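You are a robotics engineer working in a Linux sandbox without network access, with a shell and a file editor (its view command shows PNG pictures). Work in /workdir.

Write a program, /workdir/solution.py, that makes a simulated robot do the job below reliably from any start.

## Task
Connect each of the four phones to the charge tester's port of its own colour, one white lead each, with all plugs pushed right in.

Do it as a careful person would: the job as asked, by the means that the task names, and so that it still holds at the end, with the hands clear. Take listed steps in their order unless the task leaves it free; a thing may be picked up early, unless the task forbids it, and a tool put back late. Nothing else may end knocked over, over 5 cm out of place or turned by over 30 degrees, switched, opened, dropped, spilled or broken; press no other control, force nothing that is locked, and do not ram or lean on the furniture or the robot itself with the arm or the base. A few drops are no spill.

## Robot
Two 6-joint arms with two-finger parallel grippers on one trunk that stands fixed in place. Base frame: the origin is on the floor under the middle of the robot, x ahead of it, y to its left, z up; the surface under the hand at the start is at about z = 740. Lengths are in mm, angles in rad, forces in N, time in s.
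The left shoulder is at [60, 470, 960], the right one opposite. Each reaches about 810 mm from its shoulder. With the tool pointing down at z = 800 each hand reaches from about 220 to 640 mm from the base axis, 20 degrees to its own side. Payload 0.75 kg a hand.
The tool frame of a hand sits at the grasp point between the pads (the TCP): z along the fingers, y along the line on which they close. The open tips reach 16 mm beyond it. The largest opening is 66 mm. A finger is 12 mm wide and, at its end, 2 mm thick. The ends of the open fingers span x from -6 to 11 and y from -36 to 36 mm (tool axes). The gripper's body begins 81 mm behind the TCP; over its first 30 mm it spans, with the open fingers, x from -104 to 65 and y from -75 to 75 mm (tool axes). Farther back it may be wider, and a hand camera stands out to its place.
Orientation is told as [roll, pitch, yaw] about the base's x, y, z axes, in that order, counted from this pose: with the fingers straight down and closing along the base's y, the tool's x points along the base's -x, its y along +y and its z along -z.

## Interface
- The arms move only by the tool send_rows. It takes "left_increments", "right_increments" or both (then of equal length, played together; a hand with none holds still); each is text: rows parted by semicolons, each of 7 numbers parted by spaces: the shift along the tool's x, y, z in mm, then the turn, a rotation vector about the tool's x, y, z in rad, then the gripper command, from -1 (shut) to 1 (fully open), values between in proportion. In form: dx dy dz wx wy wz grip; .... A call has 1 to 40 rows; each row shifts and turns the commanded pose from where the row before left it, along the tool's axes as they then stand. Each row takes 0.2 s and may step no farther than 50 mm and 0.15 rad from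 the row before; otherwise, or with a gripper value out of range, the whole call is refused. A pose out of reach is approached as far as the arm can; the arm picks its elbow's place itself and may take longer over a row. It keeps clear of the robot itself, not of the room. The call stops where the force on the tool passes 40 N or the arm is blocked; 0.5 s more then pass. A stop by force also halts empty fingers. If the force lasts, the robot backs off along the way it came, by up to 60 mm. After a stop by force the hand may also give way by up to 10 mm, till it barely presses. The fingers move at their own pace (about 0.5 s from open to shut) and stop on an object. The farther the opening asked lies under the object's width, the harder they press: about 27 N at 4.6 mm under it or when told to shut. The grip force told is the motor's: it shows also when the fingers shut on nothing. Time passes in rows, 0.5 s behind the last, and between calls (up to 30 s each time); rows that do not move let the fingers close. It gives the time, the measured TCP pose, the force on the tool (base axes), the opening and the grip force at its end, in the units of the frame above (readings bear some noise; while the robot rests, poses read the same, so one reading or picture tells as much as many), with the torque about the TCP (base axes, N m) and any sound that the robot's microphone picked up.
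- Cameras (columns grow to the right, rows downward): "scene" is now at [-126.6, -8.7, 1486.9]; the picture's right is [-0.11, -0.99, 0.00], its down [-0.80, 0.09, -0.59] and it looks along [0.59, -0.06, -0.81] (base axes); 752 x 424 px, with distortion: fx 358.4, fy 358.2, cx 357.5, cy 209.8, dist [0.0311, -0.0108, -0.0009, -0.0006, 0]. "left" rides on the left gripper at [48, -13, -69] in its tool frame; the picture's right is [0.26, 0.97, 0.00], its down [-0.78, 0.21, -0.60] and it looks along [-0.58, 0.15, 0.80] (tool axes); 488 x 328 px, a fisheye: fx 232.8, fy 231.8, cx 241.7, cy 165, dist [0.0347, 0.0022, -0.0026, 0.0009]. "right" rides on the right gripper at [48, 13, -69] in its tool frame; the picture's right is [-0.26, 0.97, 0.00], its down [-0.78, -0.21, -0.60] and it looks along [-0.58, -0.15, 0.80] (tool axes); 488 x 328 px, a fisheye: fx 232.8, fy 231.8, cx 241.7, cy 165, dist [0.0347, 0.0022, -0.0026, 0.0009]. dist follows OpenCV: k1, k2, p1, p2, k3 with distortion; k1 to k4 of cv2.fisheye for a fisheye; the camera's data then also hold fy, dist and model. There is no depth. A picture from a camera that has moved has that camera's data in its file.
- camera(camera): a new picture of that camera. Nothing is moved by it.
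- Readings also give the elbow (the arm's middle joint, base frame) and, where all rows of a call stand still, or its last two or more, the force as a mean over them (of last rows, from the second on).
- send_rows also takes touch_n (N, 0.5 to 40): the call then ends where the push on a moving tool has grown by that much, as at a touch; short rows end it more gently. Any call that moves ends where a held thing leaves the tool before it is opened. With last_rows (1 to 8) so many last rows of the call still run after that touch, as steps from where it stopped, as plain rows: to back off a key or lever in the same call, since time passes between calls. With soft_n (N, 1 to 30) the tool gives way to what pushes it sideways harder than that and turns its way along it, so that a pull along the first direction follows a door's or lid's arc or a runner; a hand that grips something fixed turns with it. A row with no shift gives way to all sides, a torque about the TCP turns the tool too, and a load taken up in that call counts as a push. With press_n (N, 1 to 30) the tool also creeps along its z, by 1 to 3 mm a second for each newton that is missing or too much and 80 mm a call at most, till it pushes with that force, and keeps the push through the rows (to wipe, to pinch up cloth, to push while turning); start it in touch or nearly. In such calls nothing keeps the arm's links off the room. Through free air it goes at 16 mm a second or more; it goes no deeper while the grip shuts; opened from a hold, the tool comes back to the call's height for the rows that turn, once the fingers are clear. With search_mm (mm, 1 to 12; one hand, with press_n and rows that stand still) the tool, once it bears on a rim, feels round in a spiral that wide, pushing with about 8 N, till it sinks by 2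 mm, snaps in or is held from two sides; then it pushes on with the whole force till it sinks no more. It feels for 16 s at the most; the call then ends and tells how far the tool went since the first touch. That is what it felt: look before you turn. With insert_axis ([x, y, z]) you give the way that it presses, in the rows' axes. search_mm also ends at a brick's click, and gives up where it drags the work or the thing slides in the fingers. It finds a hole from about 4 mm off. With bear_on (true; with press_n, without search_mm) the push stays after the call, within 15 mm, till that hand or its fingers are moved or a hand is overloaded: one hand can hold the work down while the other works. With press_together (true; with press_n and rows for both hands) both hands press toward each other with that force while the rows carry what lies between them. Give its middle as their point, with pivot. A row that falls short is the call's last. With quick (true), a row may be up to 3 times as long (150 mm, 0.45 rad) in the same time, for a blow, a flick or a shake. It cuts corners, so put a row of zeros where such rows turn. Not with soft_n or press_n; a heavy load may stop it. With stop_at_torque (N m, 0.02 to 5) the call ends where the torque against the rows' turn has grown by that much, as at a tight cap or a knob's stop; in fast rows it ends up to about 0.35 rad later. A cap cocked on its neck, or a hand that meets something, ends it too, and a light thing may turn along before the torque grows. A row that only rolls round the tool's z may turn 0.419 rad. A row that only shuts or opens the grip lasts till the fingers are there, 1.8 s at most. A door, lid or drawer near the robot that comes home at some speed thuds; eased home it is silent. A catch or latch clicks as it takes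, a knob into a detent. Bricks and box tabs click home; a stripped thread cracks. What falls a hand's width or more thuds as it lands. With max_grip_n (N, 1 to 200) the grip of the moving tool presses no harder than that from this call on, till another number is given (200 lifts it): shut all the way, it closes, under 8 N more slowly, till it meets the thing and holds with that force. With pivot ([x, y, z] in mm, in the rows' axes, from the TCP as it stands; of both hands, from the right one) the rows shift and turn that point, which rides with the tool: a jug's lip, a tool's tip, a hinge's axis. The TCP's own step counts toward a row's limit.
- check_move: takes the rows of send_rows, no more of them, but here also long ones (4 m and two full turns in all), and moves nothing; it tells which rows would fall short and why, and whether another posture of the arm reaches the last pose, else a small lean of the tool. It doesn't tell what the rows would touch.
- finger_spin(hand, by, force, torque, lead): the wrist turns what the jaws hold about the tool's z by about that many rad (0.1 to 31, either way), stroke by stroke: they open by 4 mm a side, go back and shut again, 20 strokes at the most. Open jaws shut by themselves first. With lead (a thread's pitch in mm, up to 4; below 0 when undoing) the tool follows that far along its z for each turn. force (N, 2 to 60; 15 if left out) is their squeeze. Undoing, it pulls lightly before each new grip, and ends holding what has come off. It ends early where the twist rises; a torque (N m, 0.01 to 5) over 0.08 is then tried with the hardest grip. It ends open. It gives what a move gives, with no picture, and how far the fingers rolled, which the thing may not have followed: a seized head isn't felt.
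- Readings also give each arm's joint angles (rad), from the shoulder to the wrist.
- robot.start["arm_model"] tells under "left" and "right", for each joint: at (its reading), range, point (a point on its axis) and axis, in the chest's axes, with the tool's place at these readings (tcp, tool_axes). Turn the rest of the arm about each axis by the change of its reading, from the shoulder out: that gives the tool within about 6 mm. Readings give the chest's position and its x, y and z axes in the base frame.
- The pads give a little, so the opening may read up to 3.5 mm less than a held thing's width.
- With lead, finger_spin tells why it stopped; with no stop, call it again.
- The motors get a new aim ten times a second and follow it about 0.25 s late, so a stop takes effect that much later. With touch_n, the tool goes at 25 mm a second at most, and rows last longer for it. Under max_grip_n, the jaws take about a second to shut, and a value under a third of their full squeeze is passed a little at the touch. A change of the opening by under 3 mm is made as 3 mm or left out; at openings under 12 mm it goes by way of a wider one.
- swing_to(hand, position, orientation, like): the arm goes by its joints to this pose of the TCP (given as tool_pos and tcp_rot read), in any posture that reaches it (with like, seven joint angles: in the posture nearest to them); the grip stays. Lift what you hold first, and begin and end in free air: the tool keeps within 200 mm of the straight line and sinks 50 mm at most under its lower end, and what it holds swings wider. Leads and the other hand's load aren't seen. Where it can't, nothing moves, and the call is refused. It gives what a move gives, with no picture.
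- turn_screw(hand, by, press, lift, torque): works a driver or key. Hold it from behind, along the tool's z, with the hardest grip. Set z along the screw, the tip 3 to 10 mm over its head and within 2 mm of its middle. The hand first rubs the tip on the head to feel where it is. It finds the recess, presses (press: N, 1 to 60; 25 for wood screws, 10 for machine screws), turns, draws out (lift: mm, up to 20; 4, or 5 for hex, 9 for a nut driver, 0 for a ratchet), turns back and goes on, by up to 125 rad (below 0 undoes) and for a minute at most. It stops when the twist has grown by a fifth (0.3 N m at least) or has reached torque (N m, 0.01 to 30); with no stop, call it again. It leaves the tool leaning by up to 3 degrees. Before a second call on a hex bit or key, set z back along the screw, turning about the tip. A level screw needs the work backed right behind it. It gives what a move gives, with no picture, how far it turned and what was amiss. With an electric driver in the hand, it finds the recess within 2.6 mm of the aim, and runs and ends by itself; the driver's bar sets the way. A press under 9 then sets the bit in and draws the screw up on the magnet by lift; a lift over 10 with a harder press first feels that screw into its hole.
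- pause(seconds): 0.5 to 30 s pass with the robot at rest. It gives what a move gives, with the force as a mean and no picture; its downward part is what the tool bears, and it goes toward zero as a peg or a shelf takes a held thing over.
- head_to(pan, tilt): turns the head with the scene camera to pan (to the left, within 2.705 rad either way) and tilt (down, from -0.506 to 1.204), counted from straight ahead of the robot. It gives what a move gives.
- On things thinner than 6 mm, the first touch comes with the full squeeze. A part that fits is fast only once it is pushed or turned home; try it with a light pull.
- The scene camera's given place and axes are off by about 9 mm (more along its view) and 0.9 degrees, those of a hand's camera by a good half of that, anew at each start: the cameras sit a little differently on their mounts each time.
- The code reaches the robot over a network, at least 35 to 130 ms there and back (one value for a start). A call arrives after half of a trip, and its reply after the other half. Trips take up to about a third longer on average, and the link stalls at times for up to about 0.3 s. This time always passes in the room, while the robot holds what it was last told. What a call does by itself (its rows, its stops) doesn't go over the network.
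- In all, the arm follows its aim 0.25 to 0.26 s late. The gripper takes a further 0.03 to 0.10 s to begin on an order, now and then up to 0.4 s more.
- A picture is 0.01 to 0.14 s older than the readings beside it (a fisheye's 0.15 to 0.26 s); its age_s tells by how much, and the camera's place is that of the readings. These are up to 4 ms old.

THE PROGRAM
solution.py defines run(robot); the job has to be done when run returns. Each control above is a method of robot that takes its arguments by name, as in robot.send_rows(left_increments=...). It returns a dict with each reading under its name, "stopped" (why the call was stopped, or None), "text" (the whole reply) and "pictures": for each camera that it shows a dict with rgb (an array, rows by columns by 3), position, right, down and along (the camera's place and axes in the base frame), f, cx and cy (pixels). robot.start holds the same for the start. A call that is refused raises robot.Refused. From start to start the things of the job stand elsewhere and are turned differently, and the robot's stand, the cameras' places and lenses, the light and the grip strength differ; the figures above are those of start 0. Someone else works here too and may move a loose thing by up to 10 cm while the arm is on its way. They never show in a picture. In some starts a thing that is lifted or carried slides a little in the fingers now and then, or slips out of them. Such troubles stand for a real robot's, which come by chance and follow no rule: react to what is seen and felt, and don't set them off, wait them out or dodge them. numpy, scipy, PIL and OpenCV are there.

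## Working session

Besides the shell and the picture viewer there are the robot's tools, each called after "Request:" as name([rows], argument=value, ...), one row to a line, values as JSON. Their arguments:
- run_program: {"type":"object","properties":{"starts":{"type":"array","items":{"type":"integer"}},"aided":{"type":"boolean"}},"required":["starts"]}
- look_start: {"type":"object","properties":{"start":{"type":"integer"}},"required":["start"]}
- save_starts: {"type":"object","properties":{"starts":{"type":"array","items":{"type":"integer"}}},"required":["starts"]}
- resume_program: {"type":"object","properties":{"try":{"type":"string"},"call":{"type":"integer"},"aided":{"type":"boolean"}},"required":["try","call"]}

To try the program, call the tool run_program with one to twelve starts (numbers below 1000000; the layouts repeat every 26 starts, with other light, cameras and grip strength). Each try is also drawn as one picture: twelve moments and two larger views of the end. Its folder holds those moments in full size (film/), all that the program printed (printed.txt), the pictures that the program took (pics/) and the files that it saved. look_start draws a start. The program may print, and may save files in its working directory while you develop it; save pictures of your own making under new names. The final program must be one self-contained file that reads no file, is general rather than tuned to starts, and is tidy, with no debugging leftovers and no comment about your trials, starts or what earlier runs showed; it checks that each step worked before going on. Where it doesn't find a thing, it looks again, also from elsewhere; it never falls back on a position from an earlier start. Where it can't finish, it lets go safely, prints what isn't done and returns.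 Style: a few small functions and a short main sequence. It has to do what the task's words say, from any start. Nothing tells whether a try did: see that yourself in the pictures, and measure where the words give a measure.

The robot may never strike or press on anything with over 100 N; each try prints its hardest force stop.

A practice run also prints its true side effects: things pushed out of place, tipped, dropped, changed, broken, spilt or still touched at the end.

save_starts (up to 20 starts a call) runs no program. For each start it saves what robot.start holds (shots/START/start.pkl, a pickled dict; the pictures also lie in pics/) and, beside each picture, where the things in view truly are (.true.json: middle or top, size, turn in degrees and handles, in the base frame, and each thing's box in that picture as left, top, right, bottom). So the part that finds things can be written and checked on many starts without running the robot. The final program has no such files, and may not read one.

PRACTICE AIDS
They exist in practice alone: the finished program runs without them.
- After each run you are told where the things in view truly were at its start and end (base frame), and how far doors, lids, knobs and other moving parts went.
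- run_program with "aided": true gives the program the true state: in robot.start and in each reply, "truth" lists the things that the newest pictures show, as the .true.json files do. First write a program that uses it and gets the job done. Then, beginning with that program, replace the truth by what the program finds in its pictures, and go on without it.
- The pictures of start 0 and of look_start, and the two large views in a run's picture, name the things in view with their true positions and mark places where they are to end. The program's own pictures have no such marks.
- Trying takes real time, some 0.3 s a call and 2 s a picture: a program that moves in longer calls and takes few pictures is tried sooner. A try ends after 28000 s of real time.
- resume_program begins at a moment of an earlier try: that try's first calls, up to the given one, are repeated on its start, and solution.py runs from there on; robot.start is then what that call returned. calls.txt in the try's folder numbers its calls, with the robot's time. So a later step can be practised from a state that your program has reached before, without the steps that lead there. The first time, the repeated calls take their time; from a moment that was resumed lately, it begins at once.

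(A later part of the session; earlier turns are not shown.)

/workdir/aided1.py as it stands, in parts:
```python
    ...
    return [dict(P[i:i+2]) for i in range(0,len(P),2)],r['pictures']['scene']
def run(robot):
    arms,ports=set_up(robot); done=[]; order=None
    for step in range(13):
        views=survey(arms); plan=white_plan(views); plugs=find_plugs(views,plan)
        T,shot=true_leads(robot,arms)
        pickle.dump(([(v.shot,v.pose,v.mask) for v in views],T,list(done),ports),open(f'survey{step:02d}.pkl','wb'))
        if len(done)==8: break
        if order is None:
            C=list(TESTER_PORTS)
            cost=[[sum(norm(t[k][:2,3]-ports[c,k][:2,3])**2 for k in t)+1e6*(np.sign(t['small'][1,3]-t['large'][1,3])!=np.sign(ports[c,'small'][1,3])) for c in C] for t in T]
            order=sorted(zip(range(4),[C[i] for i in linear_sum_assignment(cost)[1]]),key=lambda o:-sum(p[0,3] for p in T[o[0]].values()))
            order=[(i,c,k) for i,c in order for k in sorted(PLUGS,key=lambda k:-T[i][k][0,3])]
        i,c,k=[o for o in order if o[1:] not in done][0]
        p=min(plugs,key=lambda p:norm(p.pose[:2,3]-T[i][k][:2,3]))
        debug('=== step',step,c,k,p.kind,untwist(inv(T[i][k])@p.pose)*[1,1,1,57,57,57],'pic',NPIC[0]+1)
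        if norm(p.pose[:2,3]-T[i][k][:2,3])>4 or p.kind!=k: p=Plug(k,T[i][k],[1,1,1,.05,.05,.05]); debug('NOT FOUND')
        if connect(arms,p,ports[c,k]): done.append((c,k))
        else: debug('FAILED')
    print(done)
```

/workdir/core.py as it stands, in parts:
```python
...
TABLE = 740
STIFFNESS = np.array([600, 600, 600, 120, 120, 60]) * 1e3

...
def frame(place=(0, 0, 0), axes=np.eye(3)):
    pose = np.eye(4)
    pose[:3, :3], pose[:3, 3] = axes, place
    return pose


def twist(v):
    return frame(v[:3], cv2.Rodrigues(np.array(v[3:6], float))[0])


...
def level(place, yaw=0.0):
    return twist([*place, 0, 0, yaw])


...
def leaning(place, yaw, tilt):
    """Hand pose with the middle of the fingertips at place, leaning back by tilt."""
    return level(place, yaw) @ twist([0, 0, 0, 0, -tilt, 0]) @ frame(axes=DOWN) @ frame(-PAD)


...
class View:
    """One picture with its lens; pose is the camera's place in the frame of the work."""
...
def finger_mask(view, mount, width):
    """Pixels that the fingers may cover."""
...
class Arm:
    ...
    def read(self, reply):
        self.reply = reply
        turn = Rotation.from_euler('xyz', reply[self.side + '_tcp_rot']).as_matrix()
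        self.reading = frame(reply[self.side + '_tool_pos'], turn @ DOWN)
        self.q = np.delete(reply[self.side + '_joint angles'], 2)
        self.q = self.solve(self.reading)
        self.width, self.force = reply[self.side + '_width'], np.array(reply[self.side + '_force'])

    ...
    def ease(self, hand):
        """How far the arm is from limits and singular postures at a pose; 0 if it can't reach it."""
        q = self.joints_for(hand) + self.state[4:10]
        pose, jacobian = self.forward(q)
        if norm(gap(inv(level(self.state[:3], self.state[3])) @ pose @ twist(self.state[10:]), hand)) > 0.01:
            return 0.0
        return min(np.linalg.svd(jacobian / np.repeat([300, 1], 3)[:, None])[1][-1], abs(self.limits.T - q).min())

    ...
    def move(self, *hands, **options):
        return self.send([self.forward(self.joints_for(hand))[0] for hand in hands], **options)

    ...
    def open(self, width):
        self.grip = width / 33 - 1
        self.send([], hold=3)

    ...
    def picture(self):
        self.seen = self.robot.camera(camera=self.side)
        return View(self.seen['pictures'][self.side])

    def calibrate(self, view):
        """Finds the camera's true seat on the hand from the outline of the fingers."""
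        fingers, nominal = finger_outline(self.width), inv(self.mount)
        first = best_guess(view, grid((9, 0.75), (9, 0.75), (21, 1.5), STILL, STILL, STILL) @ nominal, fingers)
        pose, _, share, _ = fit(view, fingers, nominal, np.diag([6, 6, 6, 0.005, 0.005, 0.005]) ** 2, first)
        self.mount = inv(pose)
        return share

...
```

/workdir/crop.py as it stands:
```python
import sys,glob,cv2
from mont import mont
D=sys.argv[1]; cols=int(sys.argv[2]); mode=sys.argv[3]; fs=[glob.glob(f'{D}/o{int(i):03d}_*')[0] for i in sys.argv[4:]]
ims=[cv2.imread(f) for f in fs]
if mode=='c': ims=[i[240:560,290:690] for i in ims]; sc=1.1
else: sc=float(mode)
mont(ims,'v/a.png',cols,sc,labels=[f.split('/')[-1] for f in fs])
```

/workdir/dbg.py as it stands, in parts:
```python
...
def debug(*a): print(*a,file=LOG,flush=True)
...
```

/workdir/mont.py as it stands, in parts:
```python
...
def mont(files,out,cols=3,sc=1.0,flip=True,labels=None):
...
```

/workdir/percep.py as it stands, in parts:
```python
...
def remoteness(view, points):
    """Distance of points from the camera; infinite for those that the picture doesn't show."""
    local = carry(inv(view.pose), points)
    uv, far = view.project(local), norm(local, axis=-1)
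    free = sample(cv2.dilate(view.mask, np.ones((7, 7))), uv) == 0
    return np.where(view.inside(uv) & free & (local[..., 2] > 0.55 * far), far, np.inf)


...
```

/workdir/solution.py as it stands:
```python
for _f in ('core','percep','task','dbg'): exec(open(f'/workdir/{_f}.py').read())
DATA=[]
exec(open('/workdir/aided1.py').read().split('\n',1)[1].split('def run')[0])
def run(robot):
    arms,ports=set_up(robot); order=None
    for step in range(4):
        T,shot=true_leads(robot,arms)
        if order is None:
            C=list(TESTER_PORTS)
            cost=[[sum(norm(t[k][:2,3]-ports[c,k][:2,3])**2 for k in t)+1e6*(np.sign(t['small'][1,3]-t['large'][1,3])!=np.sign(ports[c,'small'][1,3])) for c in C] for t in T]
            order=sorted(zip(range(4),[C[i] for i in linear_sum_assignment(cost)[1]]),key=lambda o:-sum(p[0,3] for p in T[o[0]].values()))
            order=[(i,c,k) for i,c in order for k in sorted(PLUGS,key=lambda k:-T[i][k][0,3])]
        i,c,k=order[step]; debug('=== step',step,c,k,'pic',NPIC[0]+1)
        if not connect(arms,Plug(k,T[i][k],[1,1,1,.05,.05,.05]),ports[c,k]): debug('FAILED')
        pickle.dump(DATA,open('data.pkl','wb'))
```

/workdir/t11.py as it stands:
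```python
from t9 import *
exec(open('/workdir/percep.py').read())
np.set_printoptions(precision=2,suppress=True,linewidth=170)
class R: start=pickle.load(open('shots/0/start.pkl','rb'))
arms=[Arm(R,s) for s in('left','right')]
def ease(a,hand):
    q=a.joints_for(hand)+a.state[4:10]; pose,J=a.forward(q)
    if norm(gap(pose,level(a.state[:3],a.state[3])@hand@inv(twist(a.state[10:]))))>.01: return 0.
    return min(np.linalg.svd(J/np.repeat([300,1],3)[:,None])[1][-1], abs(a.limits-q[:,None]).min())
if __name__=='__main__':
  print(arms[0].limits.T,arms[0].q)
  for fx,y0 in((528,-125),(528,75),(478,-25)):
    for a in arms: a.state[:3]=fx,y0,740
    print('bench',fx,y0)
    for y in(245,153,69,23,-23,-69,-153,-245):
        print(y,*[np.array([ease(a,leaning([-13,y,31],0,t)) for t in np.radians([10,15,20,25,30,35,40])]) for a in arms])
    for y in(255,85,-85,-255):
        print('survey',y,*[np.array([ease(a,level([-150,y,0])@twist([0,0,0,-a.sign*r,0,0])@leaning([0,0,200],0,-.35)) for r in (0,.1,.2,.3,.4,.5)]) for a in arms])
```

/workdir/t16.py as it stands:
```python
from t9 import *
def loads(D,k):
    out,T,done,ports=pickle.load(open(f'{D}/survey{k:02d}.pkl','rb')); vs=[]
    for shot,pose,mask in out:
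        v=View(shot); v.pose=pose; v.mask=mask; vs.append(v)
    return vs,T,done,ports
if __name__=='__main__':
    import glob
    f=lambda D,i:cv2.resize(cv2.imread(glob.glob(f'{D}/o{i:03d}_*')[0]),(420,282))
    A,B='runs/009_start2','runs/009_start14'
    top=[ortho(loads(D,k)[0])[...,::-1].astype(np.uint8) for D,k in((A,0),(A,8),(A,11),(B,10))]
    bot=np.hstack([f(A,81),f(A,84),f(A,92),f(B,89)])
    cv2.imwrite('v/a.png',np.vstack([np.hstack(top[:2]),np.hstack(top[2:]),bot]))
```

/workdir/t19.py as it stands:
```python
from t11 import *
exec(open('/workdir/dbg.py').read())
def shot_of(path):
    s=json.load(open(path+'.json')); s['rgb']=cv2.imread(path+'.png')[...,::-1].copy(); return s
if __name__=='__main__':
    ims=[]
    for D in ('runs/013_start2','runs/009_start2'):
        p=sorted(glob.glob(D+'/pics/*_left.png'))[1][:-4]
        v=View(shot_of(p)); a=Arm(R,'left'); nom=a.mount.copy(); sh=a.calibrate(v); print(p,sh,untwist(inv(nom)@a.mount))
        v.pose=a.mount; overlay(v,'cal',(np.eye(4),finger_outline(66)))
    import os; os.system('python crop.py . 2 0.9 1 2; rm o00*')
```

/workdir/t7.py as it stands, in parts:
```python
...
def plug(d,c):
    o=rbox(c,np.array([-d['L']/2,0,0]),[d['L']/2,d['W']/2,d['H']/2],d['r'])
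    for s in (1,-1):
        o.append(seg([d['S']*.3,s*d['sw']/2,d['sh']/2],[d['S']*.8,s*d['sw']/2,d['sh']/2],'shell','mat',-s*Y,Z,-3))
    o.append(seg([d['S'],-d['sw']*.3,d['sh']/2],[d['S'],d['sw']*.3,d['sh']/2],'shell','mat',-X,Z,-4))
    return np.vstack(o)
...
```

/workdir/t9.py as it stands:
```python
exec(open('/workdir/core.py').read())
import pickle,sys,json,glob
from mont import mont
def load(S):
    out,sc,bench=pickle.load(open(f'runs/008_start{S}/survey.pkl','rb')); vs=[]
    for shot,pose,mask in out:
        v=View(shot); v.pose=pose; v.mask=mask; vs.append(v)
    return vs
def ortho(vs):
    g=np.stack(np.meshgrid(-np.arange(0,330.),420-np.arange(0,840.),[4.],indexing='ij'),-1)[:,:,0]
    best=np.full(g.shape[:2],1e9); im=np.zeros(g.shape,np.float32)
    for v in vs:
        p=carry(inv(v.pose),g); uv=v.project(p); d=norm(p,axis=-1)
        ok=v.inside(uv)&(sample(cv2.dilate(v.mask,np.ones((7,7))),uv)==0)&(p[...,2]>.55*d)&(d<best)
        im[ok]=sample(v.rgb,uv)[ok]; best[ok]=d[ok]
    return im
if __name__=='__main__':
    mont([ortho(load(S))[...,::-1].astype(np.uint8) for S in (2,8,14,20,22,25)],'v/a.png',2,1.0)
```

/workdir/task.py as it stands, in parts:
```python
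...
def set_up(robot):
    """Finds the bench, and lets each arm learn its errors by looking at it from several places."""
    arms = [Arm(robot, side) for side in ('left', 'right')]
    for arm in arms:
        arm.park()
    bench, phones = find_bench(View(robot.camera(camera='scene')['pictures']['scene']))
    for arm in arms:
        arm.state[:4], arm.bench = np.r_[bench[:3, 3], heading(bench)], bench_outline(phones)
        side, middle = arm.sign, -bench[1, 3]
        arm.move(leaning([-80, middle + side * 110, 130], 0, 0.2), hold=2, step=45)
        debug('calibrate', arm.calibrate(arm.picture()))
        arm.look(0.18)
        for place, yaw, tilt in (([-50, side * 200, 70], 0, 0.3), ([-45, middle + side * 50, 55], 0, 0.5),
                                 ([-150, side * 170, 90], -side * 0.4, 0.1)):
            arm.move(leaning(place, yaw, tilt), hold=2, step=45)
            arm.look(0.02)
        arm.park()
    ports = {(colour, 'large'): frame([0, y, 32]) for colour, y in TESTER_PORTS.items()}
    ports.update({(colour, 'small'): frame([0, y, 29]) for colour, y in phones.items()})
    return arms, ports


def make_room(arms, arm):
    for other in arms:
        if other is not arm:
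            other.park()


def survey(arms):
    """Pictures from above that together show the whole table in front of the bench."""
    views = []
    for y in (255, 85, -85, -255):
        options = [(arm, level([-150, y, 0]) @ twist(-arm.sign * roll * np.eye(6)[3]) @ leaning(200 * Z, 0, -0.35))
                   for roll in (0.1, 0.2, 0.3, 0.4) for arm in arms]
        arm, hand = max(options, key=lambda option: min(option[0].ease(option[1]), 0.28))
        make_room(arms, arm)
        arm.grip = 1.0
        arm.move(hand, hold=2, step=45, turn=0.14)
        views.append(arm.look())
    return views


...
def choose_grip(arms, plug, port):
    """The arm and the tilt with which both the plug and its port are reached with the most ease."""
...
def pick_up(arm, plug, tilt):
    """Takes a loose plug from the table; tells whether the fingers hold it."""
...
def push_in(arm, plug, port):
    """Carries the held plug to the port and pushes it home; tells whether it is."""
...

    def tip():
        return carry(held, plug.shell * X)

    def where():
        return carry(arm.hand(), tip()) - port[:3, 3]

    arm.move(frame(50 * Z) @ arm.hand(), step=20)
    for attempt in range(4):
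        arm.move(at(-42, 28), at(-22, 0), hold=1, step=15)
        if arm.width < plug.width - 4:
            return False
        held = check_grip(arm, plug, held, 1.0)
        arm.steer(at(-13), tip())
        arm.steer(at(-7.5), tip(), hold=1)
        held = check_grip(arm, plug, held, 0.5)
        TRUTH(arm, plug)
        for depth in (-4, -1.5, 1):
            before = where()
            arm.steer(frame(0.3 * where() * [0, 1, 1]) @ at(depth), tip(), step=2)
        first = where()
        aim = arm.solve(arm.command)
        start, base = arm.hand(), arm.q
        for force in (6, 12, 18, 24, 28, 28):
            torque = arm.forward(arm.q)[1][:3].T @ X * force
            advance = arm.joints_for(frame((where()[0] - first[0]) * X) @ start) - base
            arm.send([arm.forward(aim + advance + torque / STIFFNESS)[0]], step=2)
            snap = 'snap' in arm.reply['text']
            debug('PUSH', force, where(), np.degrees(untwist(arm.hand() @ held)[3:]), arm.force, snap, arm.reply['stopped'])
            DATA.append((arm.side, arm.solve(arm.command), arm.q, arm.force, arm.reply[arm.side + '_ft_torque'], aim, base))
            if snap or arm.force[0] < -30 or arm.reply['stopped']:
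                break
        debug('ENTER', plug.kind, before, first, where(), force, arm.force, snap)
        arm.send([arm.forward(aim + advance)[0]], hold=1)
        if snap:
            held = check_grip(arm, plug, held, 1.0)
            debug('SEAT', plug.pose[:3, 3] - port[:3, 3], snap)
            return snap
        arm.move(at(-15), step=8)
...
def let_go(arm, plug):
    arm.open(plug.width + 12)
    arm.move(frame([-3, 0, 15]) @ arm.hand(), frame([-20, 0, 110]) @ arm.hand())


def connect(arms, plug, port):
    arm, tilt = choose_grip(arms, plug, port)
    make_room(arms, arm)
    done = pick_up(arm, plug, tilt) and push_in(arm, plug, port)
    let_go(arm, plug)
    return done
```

```bash
cd /workdir && cat > t21.py <<'E'
from t19 import *
def cover(poses):
    far=[]
    for a,hand in poses:
        v=View(R.start['pictures'][a.side]); v.pose=hand@a.mount; v.mask=finger_mask(v,a.mount,66); far.append(remoteness(v,PLAN[::2,::2]))
    return np.min(far,0)
def plan(spots,tilt,h):
    out=[]
    for x,y in spots:
        options=[(a,level([x,y,0])@twist(-a.sign*roll*np.eye(6)[3])@leaning(h*Z,0,tilt)) for roll in(.1,.2,.3,.4) for a in arms]
        out.append(max(options,key=lambda o:min(o[0].ease(o[1]),.28)))
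    return out
ims=[]
for spots,tilt,h in(([(-150,255),(-150,85),(-150,-85),(-150,-255)],-.35,200),
    ([(-110,270),(-190,162),(-110,54),(-190,-54),(-110,-162),(-190,-270)],-.35,200),
    ([(-170,280),(-100,170),(-170,60),(-170,-60),(-100,-170),(-170,-280)],-.45,200)):
  col=[]
  for fx,y0 in((528,-125),(528,75),(478,-25)):
    for a in arms: a.state[:3]=fx,y0,740
    P=plan(spots,tilt,h); print([(a.side[0],round(a.ease(p),2)) for a,p in P])
    f=cover(P); im=cv2.applyColorMap(np.clip((np.where(np.isfinite(f),f,0)-200)*1.2,0,255).astype(np.uint8),cv2.COLORMAP_JET); im[~np.isfinite(f)]=0
    col.append(cv2.copyMakeBorder(im[::-1,::-1],2,2,2,2,0,value=(255,255,255)))
  ims.append(np.vstack(col))
cv2.imwrite('v/a.png',np.hstack(ims))
E
python t21.py
```

```text
[('l', np.float64(0.32)), ('r', np.float64(0.31)), ('r', np.float64(0.39)), ('r', np.float64(0.46))]
[('l', np.float64(0.44)), ('l', np.float64(0.35)), ('l', np.float64(0.3)), ('r', np.float64(0.37))]
[('l', np.float64(0.45)), ('l', np.float64(0.3)), ('r', np.float64(0.36)), ('r', np.float64(0.47))]
[('l', np.float64(0.32)), ('l', np.float64(0.31)), ('r', np.float64(0.29)), ('r', np.float64(0.41)), ('r', np.float64(0.38)), ('r', np.float64(0.49))]
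[('l', np.float64(0.41)), ('l', np.float64(0.44)), ('l', np.float64(0.31)), ('l', np.float64(0.29)), ('r', np.float64(0.31)), ('r', np.float64(0.42))]
[('l', np.float64(0.42)), ('l', np.float64(0.42)), ('l', np.float64(0.31)), ('r', np.float64(0.37)), ('r', np.float64(0.38)), ('r', np.float64(0.51))]
[('l', np.float64(0.36)), ('l', np.float64(0.26)), ('r', np.float64(0.3)), ('r', np.float64(0.38)), ('r', np.float64(0.36)), ('r', np.float64(0.47))]
[('l', np.float64(0.46)), ('l', np.float64(0.33)), ('l', np.float64(0.34)), ('l', np.float64(0.29)), ('r', np.float64(0.31)), ('r', np.float64(0.4))]
[('l', np.float64(0.47)), ('l', np.float64(0.32)), ('l', np.float64(0.33)), ('r', np.float64(0.34)), ('r', np.float64(0.36)), ('r', np.float64(0.49))]
```

View /workdir/v/a.png

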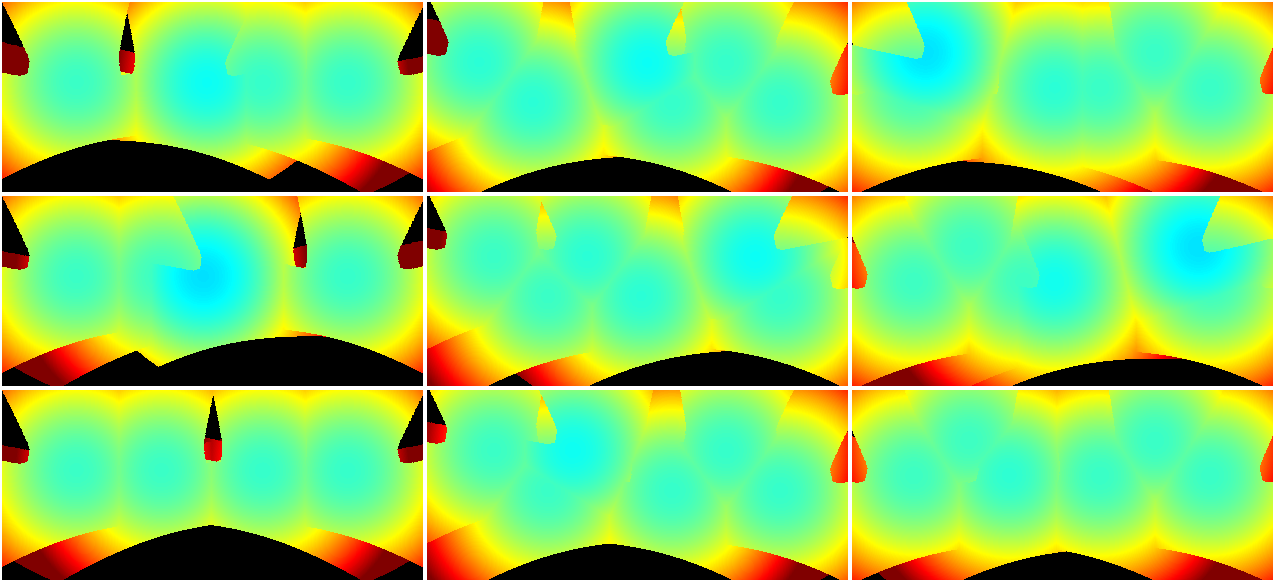

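```bash
cd /workdir && python - <<'E'
import re
c=open('core.py').read()
c=c.replace("STIFFNESS = np.array([600, 600, 600, 120, 120, 60]) * 1e3","STIFFNESS = np.array([165, 420, 400, 75, 165, 60]) * 1e3")
old=c[c.index("    def calibrate(self, view):"):c.index("        fingers, nominal")]
c=c.replace(old,'''    def calibrate(self, views):
        """Finds the camera's true seat on the hand from the dark fingers in pictures with different backgrounds."""
        view = View(dict(views[0].shot, rgb=np.max([view.rgb for view in views], 0)))
''')
open('core.py','w').write(c)
t=open('task.py').read()
t=t.replace('''        arm.move(leaning([-80, middle + side * 110, 130], 0, 0.2), hold=2, step=45)
        debug('calibrate', arm.calibrate(arm.picture()))
''','''        views = [View(robot.start['pictures'][arm.side]), arm.picture()]
        arm.move(leaning([-80, middle + side * 110, 130], 0, 0.2), hold=2, step=45)
        debug('calibrate', arm.calibrate(views + [arm.picture()]))
''')
t=t.replace('''    for y in (255, 85, -85, -255):
        options = [(arm, level([-150, y, 0]) @ twist(-arm.sign * roll * np.eye(6)[3]) @ leaning(200 * Z, 0, -0.35))''','''    for x, y in ((-170, 280), (-100, 170), (-170, 60), (-170, -60), (-100, -170), (-170, -280)):
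        options = [(arm, level([x, y, 0]) @ twist(-arm.sign * roll * np.eye(6)[3]) @ leaning(200 * Z, 0, -0.45))''')
t=t.replace("for force in (6, 12, 18, 24, 28, 28):","for force in (5, 10, 15, 19, 23, 26, 29, 31, 31):")
t=t.replace("if snap or arm.force[0] < -30 or","if snap or norm(arm.force) > 33 or")
t=t.replace("for attempt in range(4):","for attempt in range(3):")
t=t[:t.index("def connect")]+'''def connect(arms, plug, port):
    arm, tilt = choose_grip(arms, plug, port)
    make_room(arms, arm)
    done = False
    if pick_up(arm, plug, tilt):
        source = arm.hand()
        done = push_in(arm, plug, port)
        if not done and arm.width > plug.width - 4:
            arm.move(frame(-25 * X) @ arm.hand(), frame(45 * Z) @ source, frame(3 * Z) @ source, step=15)
    let_go(arm, plug)
    return done
'''
open('task.py','w').write(t)
a=open('aided1.py').read()
a=a.replace("def run(robot):","DATA=[]\ndef run(robot):").replace("range(13)","range(12)").replace("        else: debug('FAILED')\n","        else: debug('FAILED'); order.append(order.pop(order.index((i,c,k)))) if 0 else 0\n        pickle.dump(DATA,open('data.pkl','wb'))\n")
open('aided1.py','w').write(a); open('solution.py','w').write(a)
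E
```

```text
(no output)
```

Request:
run_program(starts=[1,3,6,9,11,14], aided=true)

```text
start 1: the program ran to its end; ended at 428 s after 382 calls; force stops 0; side effects: none; picture: runs/014_start1/film.png
truly, at the start (base frame, mm): charging lead middle [359.0, 244.0, 742.0]; small plug middle [469.0, 255.0, 744.0], turned -111.0 degrees; large plug middle [435.0, 162.0, 744.0], turned -111.0 degrees; charging lead middle [308.0, 74.0, 743.0]; small plug middle [417.0, 98.0, 744.0], turned -102.0 degrees; large plug middle [392.0, 2.0, 744.0], turned -105.0 degrees; charging lead middle [310.0, 49.0, 742.0]; small plug middle [375.0, -39.0, 744.0], turned -117.0 degrees; large plug middle [423.0, 49.0, 744.0], turned -115.0 degrees; charging lead middle [281.0, -209.0, 742.0]; small plug middle [390.0, -191.0, 744.0], turned -54.0 degrees; large plug middle [333.0, -109.0, 744.0], turned -54.0 degrees; green phone middle [596.0, 128.0, 769.0], turned -90.0 degrees; red phone middle [596.0, 220.0, 769.0], turned -90.0 degrees; yellow phone middle [596.0, -178.0, 769.0], turned -90.0 degrees; blue phone middle [596.0, -270.0, 769.0], turned -90.0 degrees
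truly, at the end (base frame, mm): charging lead middle [468.0, 92.0, 775.0]; small plug middle [515.0, 220.0, 769.0], turned -89.0 degrees; large plug middle [516.0, 44.0, 772.0], turned -90.0 degrees; charging lead middle [423.0, 39.0, 755.0]; small plug middle [515.0, 128.0, 769.0], turned -90.0 degrees; large plug middle [516.0, -48.0, 772.0], turned -90.0 degrees; charging lead middle [423.0, -89.0, 755.0]; small plug middle [515.0, -178.0, 769.0], turned -90.0 degrees; large plug middle [516.0, -2.0, 772.0], turned -90.0 degrees; charging lead middle [423.0, -182.0, 755.0]; small plug middle [515.0, -271.0, 769.0], turned -91.0 degrees; large plug middle [516.0, -94.0, 772.0], turned -90.0 degrees; coin motor middle [376.0, -417.0, 753.0], turned -90.0 degrees; grilled earpiece middle [376.0, -459.0, 753.0], turned -90.0 degrees; phone main board middle [458.0, -435.0, 753.0], turned -90.0 degrees; headphone module middle [376.0, -501.0, 753.0], turned -90.0 degrees
[('red', 'small'), ('red', 'large'), ('green', 'small'), ('green', 'large'), ('yellow', 'large'), ('yellow', 'small'), ('blue', 'small'), ('blue', 'large')]

start 3: the program ran to its end; ended at 434 s after 396 calls; force stops 0; side effects: none; picture: runs/014_start3/film.png
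truly, at the start (base frame, mm): charging lead middle [285.0, 205.0, 742.0]; small plug middle [377.0, 266.0, 744.0], turned -83.0 degrees; large plug middle [390.0, 167.0, 744.0], turned -83.0 degrees; charging lead middle [361.0, -84.0, 742.0]; small plug middle [447.0, -14.0, 744.0], turned -78.0 degrees; large plug middle [469.0, -112.0, 744.0], turned -78.0 degrees; charging lead middle [346.0, 34.0, 743.0]; small plug middle [411.0, -56.0, 745.0], turned -117.0 degrees; large plug middle [458.0, 32.0, 744.0], turned -117.0 degrees; charging lead middle [285.0, -279.0, 742.0]; small plug middle [394.0, -301.0, 744.0], turned -75.0 degrees; large plug middle [369.0, -204.0, 744.0], turned -75.0 degrees; coin motor middle [376.0, -417.0, 753.0], turned -90.0 degrees; yellow phone middle [596.0, -178.0, 769.0], turned -90.0 degrees; green phone middle [596.0, 128.0, 769.0], turned -90.0 degrees; blue phone middle [596.0, -270.0, 769.0], turned -90.0 degrees
truly, at the end (base frame, mm): charging lead middle [423.0, 131.0, 755.0]; small plug middle [515.0, 221.0, 768.0], turned -90.0 degrees; large plug middle [516.0, 44.0, 772.0], turned -90.0 degrees; charging lead middle [471.0, -109.0, 759.0]; small plug middle [469.0, 31.0, 747.0], turned -38.0 degrees; large plug middle [519.0, -81.0, 747.0], turned -4.0 degrees; charging lead middle [423.0, -93.0, 753.0]; small plug middle [515.0, -179.0, 769.0], turned -90.0 degrees; large plug middle [515.0, -2.0, 772.0], turned -88.0 degrees; charging lead middle [423.0, -183.0, 755.0]; small plug middle [515.0, -270.0, 769.0], turned -90.0 degrees; large plug middle [516.0, -94.0, 772.0], turned -90.0 degrees; coin motor middle [376.0, -417.0, 753.0], turned -90.0 degrees; grilled earpiece middle [376.0, -459.0, 753.0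], turned -90.0 degrees; phone main board middle [458.0, -435.0, 753.0], turned -90.0 degrees; headphone module middle [376.0, -501.0, 753.0], turned -90.0 degrees
[('green', 'large'), ('green', 'small'), ('yellow', 'large'), ('yellow', 'small'), ('red', 'large'), ('red', 'small'), ('blue', 'small'), ('blue', 'large')]

start 6: the program ran to its end; ended at 430 s after 388 calls; force stops 0; side effects: none; picture: runs/014_start6/film.png
truly, at the start (base frame, mm): charging lead middle [359.0, 120.0, 742.0]; small plug middle [463.0, 159.0, 744.0], turned -96.0 degrees; large plug middle [453.0, 60.0, 744.0], turned -96.0 degrees; charging lead middle [335.0, -74.0, 743.0]; small plug middle [425.0, -9.0, 744.0], turned -81.0 degrees; large plug middle [442.0, -107.0, 744.0], turned -80.0 degrees; charging lead middle [334.0, -116.0, 742.0]; small plug middle [440.0, -149.0, 744.0], turned -80.0 degrees; large plug middle [424.0, -51.0, 744.0], turned -80.0 degrees; charging lead middle [325.0, -307.0, 742.0]; small plug middle [427.0, -351.0, 744.0], turned -87.0 degrees; large plug middle [422.0, -251.0, 744.0], turned -87.0 degrees; yellow phone middle [596.0, -178.0, 769.0], turned -90.0 degrees; coin motor middle [376.0, -417.0, 753.0], turned -90.0 degrees; blue phone middle [596.0, -270.0, 769.0], turned -90.0 degrees; grilled earpiece middle [376.0, -459.0, 753.0], turned -90.0 degrees
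truly, at the end (base frame, mm): charging lead middle [422.0, 132.0, 754.0]; small plug middle [514.0, 220.0, 768.0], turned -90.0 degrees; large plug middle [515.0, 44.0, 772.0], turned -90.0 degrees; charging lead middle [423.0, 42.0, 756.0]; small plug middle [515.0, 128.0, 768.0], turned -90.0 degrees; large plug middle [516.0, -48.0, 772.0], turned -90.0 degrees; charging lead middle [423.0, -90.0, 756.0]; small plug middle [514.0, -178.0, 769.0], turned -90.0 degrees; large plug middle [516.0, -2.0, 773.0], turned -90.0 degrees; charging lead middle [423.0, -183.0, 755.0]; small plug middle [515.0, -270.0, 769.0], turned -90.0 degrees; large plug middle [515.0, -94.0, 772.0], turned -90.0 degrees; coin motor middle [376.0, -417.0, 753.0], turned -90.0 degrees; grilled earpiece middle [376.0, -459.0, 753.0], turned -90.0 degrees; phone main board middle [458.0, -435.0, 753.0], turned -90.0 degrees; headphone module middle [376.0, -501.0, 753.0], turned -90.0 degrees
[('red', 'small'), ('red', 'large'), ('green', 'large'), ('green', 'small'), ('yellow', 'small'), ('yellow', 'large'), ('blue', 'small'), ('blue', 'large')]

start 9: the program ran to its end; ended at 463 s after 402 calls; force stops 0; side effects: none; picture: runs/014_start9/film.png
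truly, at the start (base frame, mm): charging lead middle [323.0, 341.0, 742.0]; small plug middle [432.0, 362.0, 744.0], turned -106.0 degrees; large plug middle [406.0, 266.0, 744.0], turned -106.0 degrees; charging lead middle [368.0, 204.0, 742.0]; small plug middle [479.0, 205.0, 744.0], turned -116.0 degrees; large plug middle [436.0, 115.0, 744.0], turned -116.0 degrees; charging lead middle [354.0, 18.0, 743.0]; small plug middle [454.0, -29.0, 744.0], turned -88.0 degrees; large plug middle [452.0, 71.0, 744.0], turned -88.0 degrees; charging lead middle [315.0, -10.0, 742.0]; small plug middle [394.0, -88.0, 744.0], turned -108.0 degrees; large plug middle [426.0, 7.0, 744.0], turned -108.0 degrees; red phone middle [596.0, 320.0, 769.0], turned -90.0 degrees; yellow phone middle [596.0, -78.0, 769.0], turned -90.0 degrees; green phone middle [596.0, 228.0, 769.0], turned -90.0 degrees; blue phone middle [596.0, -170.0, 769.0], turned -90.0 degrees
truly, at the end (base frame, mm): charging lead middle [423.0, 233.0, 755.0]; small plug middle [515.0, 320.0, 769.0], turned -90.0 degrees; large plug middle [516.0, 144.0, 772.0], turned -90.0 degrees; charging lead middle [446.0, 150.0, 760.0]; small plug middle [515.0, 228.0, 769.0], turned -90.0 degrees; large plug middle [514.0, 55.0, 773.0], turned -100.0 degrees; charging lead middle [423.0, 8.0, 755.0]; small plug middle [515.0, -79.0, 769.0], turned -90.0 degrees; large plug middle [515.0, 98.0, 772.0], turned -89.0 degrees; charging lead middle [423.0, -80.0, 755.0]; small plug middle [515.0, -171.0, 769.0], turned -90.0 degrees; large plug middle [516.0, 6.0, 772.0], turned -90.0 degrees; coin motor middle [376.0, -317.0, 753.0], turned -90.0 degrees; grilled earpiece middle [376.0, -359.0, 753.0], turned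 -90.0 degrees; headphone module middle [376.0, -401.0, 753.0], turned -90.0 degrees; phone main board middle [458.0, -335.0, 753.0], turned -90.0 degrees
[('green', 'small'), ('green', 'large'), ('yellow', 'small'), ('yellow', 'large'), ('red', 'small'), ('red', 'large'), ('blue', 'large'), ('blue', 'small')]

start 11: the program ran to its end; ended at 419 s after 385 calls; force stops 0; side effects: none; picture: runs/014_start11/film.png
truly, at the start (base frame, mm): charging lead middle [286.0, 101.0, 742.0]; small plug middle [390.0, 138.0, 744.0], turned -97.0 degrees; large plug middle [379.0, 38.0, 744.0], turned -97.0 degrees; charging lead middle [379.0, 75.0, 743.0]; small plug middle [474.0, 139.0, 744.0], turned -87.0 degrees; large plug middle [481.0, 39.0, 744.0], turned -87.0 degrees; charging lead middle [300.0, -103.0, 742.0]; small plug middle [408.0, -128.0, 744.0], turned -76.0 degrees; large plug middle [385.0, -31.0, 744.0], turned -76.0 degrees; charging lead middle [318.0, -302.0, 742.0]; small plug middle [425.0, -331.0, 744.0], turned -79.0 degrees; large plug middle [407.0, -233.0, 744.0], turned -79.0 degrees; green phone middle [596.0, 128.0, 769.0], turned -90.0 degrees; red phone middle [596.0, 220.0, 769.0], turned -90.0 degrees; yellow phone middle [596.0, -178.0, 769.0], turned -90.0 degrees; coin motor middle [376.0, -417.0, 753.0], turned -90.0 degrees
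truly, at the end (base frame, mm): charging lead middle [423.0, 41.0, 756.0]; small plug middle [515.0, 129.0, 769.0], turned -90.0 degrees; large plug middle [516.0, -48.0, 772.0], turned -90.0 degrees; charging lead middle [423.0, 127.0, 755.0]; small plug middle [515.0, 221.0, 769.0], turned -90.0 degrees; large plug middle [516.0, 44.0, 772.0], turned -90.0 degrees; charging lead middle [423.0, -91.0, 755.0]; small plug middle [515.0, -179.0, 769.0], turned -90.0 degrees; large plug middle [516.0, -2.0, 773.0], turned -90.0 degrees; charging lead middle [440.0, -203.0, 763.0]; small plug middle [515.0, -271.0, 769.0], turned -90.0 degrees; large plug middle [514.0, -96.0, 774.0], turned -83.0 degrees; coin motor middle [376.0, -417.0, 753.0], turned -90.0 degrees; grilled earpiece middle [376.0, -459.0, 753.0], turned -90.0 degrees; phone main board middle [458.0, -435.0, 753.0], turned -90.0 degrees; headphone module middle [376.0, -501.0, 753.0], turned -90.0 degrees
[('red', 'large'), ('red', 'small'), ('blue', 'small'), ('blue', 'large'), ('yellow', 'small'), ('yellow', 'large'), ('green', 'small'), ('green', 'large')]

start 14: the program ran to its end; ended at 442 s after 386 calls; force stops 0; side effects: none; picture: runs/014_start14/film.png
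truly, at the start (base frame, mm): charging lead middle [357.0, 117.0, 742.0]; small plug middle [461.0, 156.0, 744.0], turned -96.0 degrees; large plug middle [452.0, 56.0, 744.0], turned -96.0 degrees; charging lead middle [369.0, -90.0, 743.0]; small plug middle [449.0, -13.0, 744.0], turned -75.0 degrees; large plug middle [479.0, -108.0, 744.0], turned -72.0 degrees; charging lead middle [366.0, -84.0, 744.0]; small plug middle [450.0, -154.0, 744.0], turned -101.0 degrees; large plug middle [475.0, -56.0, 744.0], turned -102.0 degrees; charging lead middle [341.0, -254.0, 742.0]; small plug middle [415.0, -336.0, 744.0], turned -112.0 degrees; large plug middle [453.0, -244.0, 744.0], turned -112.0 degrees; green phone middle [596.0, 128.0, 769.0], turned -90.0 degrees; red phone middle [596.0, 220.0, 769.0], turned -90.0 degrees; coin motor middle [376.0, -417.0, 753.0], turned -90.0 degrees; yellow phone middle [596.0, -178.0, 769.0], turned -90.0 degrees
truly, at the end (base frame, mm): charging lead middle [423.0, 133.0, 755.0]; small plug middle [515.0, 220.0, 769.0], turned -90.0 degrees; large plug middle [515.0, 44.0, 772.0], turned -90.0 degrees; charging lead middle [466.0, 43.0, 772.0]; small plug middle [515.0, 128.0, 769.0], turned -90.0 degrees; large plug middle [515.0, -46.0, 772.0], turned -96.0 degrees; charging lead middle [422.0, -95.0, 756.0]; small plug middle [515.0, -179.0, 769.0], turned -90.0 degrees; large plug middle [514.0, -4.0, 773.0], turned -83.0 degrees; charging lead middle [423.0, -182.0, 755.0]; small plug middle [515.0, -271.0, 769.0], turned -90.0 degrees; large plug middle [516.0, -95.0, 772.0], turned -90.0 degrees; coin motor middle [376.0, -417.0, 753.0], turned -90.0 degrees; grilled earpiece middle [376.0, -459.0,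 753.0], turned -90.0 degrees; phone main board middle [458.0, -435.0, 753.0], turned -90.0 degrees; headphone module middle [376.0, -501.0, 753.0], turned -90.0 degrees
[('green', 'large'), ('green', 'small'), ('yellow', 'large'), ('yellow', 'small'), ('red', 'small'), ('red', 'large'), ('blue', 'large'), ('blue', 'small')]
```

```bash
cd /workdir; grep -c ENTER runs/014*/dbg.txt; grep -h -E "FAILED|NOT FOUND" runs/014*/dbg.txt | sort | uniq -c; grep -h ENTER runs/014*/dbg.txt | awk '{print $NF}' | sort | uniq -c; cat > t22.py <<'E'
from t16 import *
D=sys.argv[1]; ks=[int(k) for k in sys.argv[2:]]
mont([ortho(loads(D,k)[0])[...,::-1].astype(np.uint8) for k in ks],'v/a.png',2,1.0,labels=[str(k)+str(loads(D,k)[2][-1:]) for k in ks])
E
python t22.py runs/014_start3 0 1 2 3 4 5 6 8
```

```text
runs/014_start1/dbg.txt:8
runs/014_start11/dbg.txt:8
runs/014_start14/dbg.txt:8
runs/014_start3/dbg.txt:9
runs/014_start6/dbg.txt:8
runs/014_start9/dbg.txt:8
      1 FAILED
      2 NOT FOUND
      1 False
     48 True
```

View /workdir/v/a.png

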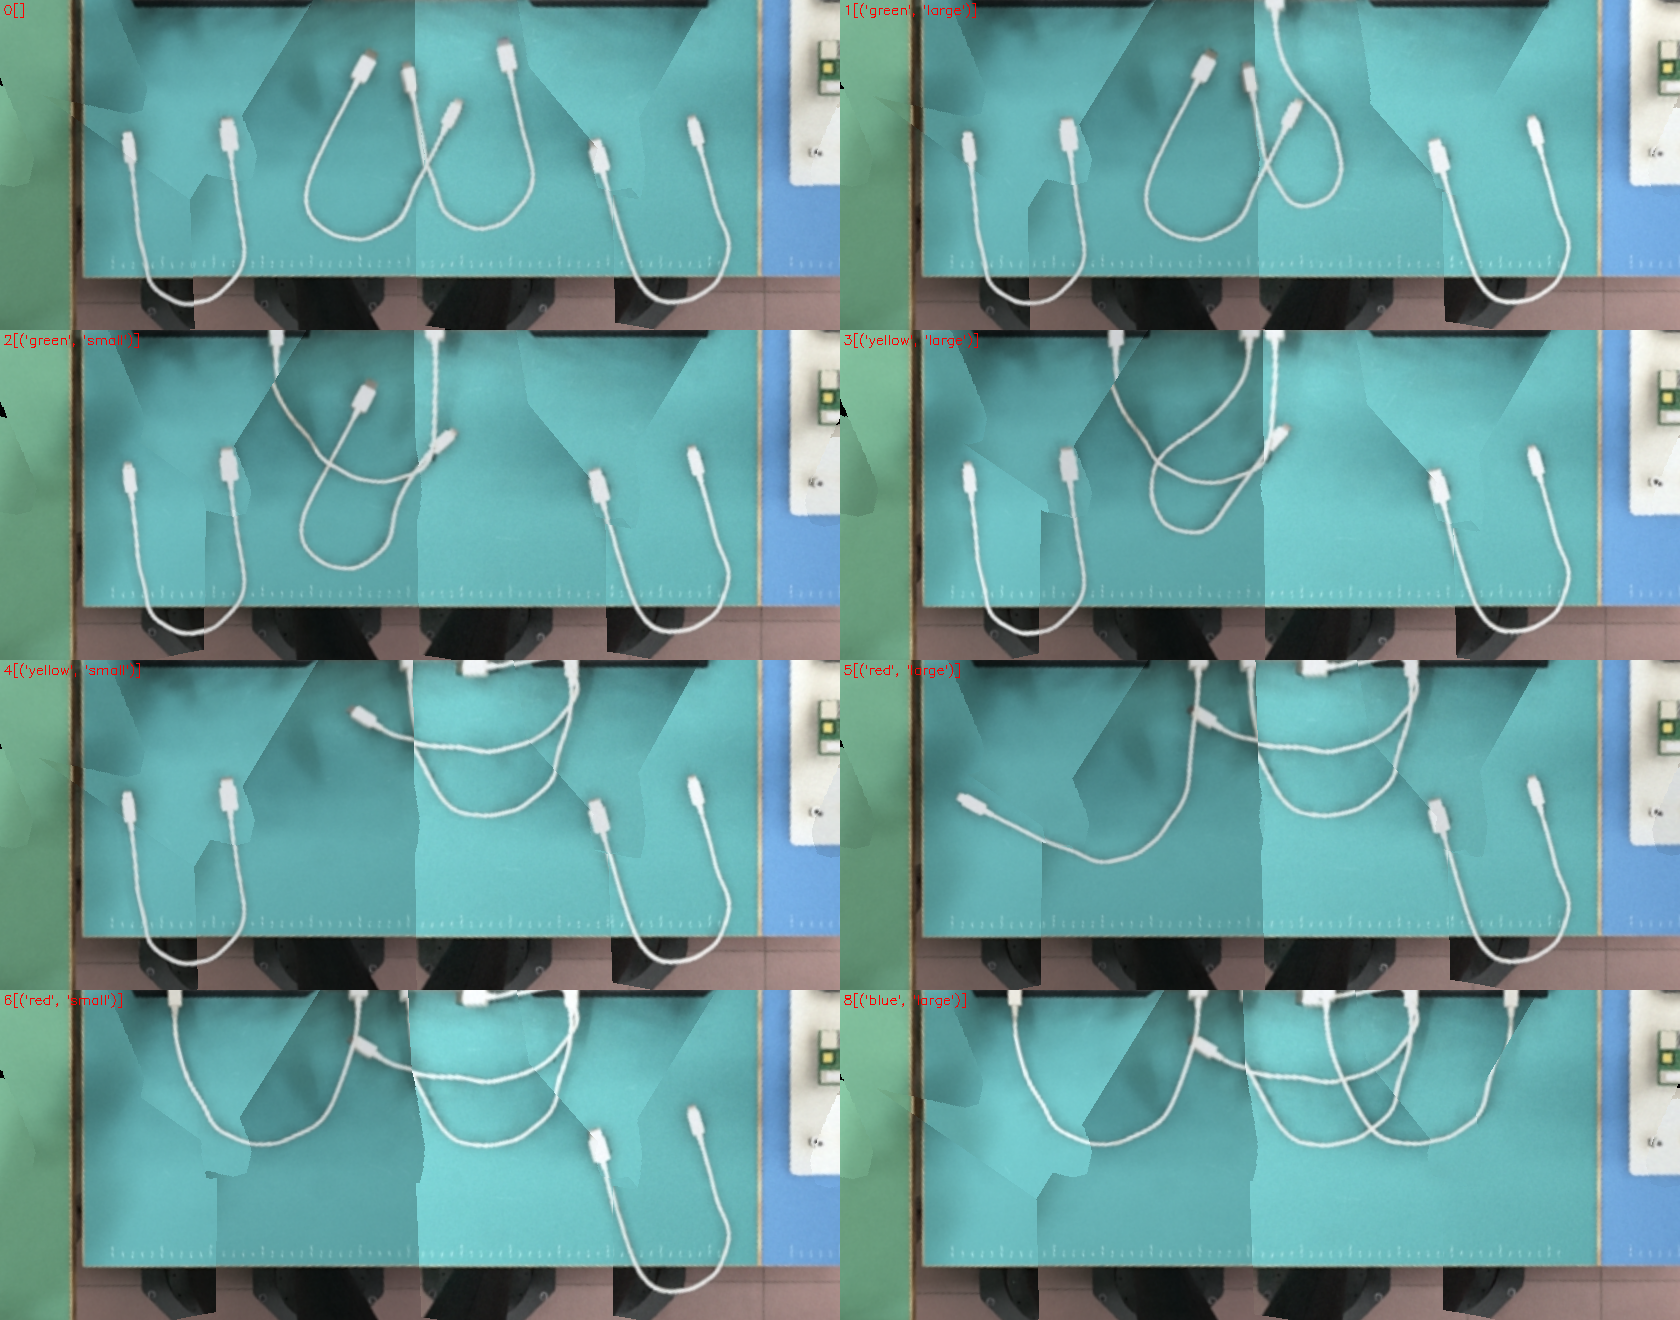

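```bash
cd /workdir && cat > t22.py <<'E'
from t16 import *
ims=[];lab=[]
for a in sys.argv[2:]:
    D,ks=a.split(':')
    for k in ks.split(','):
        L=loads('runs/'+D,int(k)); ims.append(ortho(L[0])[:300,110:730,::-1].astype(np.uint8)); lab.append(D[-7:]+' '+k+str(L[2][-1:]))
mont(ims,'v/a.png',int(sys.argv[1]),0.85,labels=lab)
E
python t22.py 3 014_start9:0,1,2,4,6,8 014_start11:0,2,3,4,6,8 014_start14:0,1,2,3,4,8
```

```text
(no output)
```

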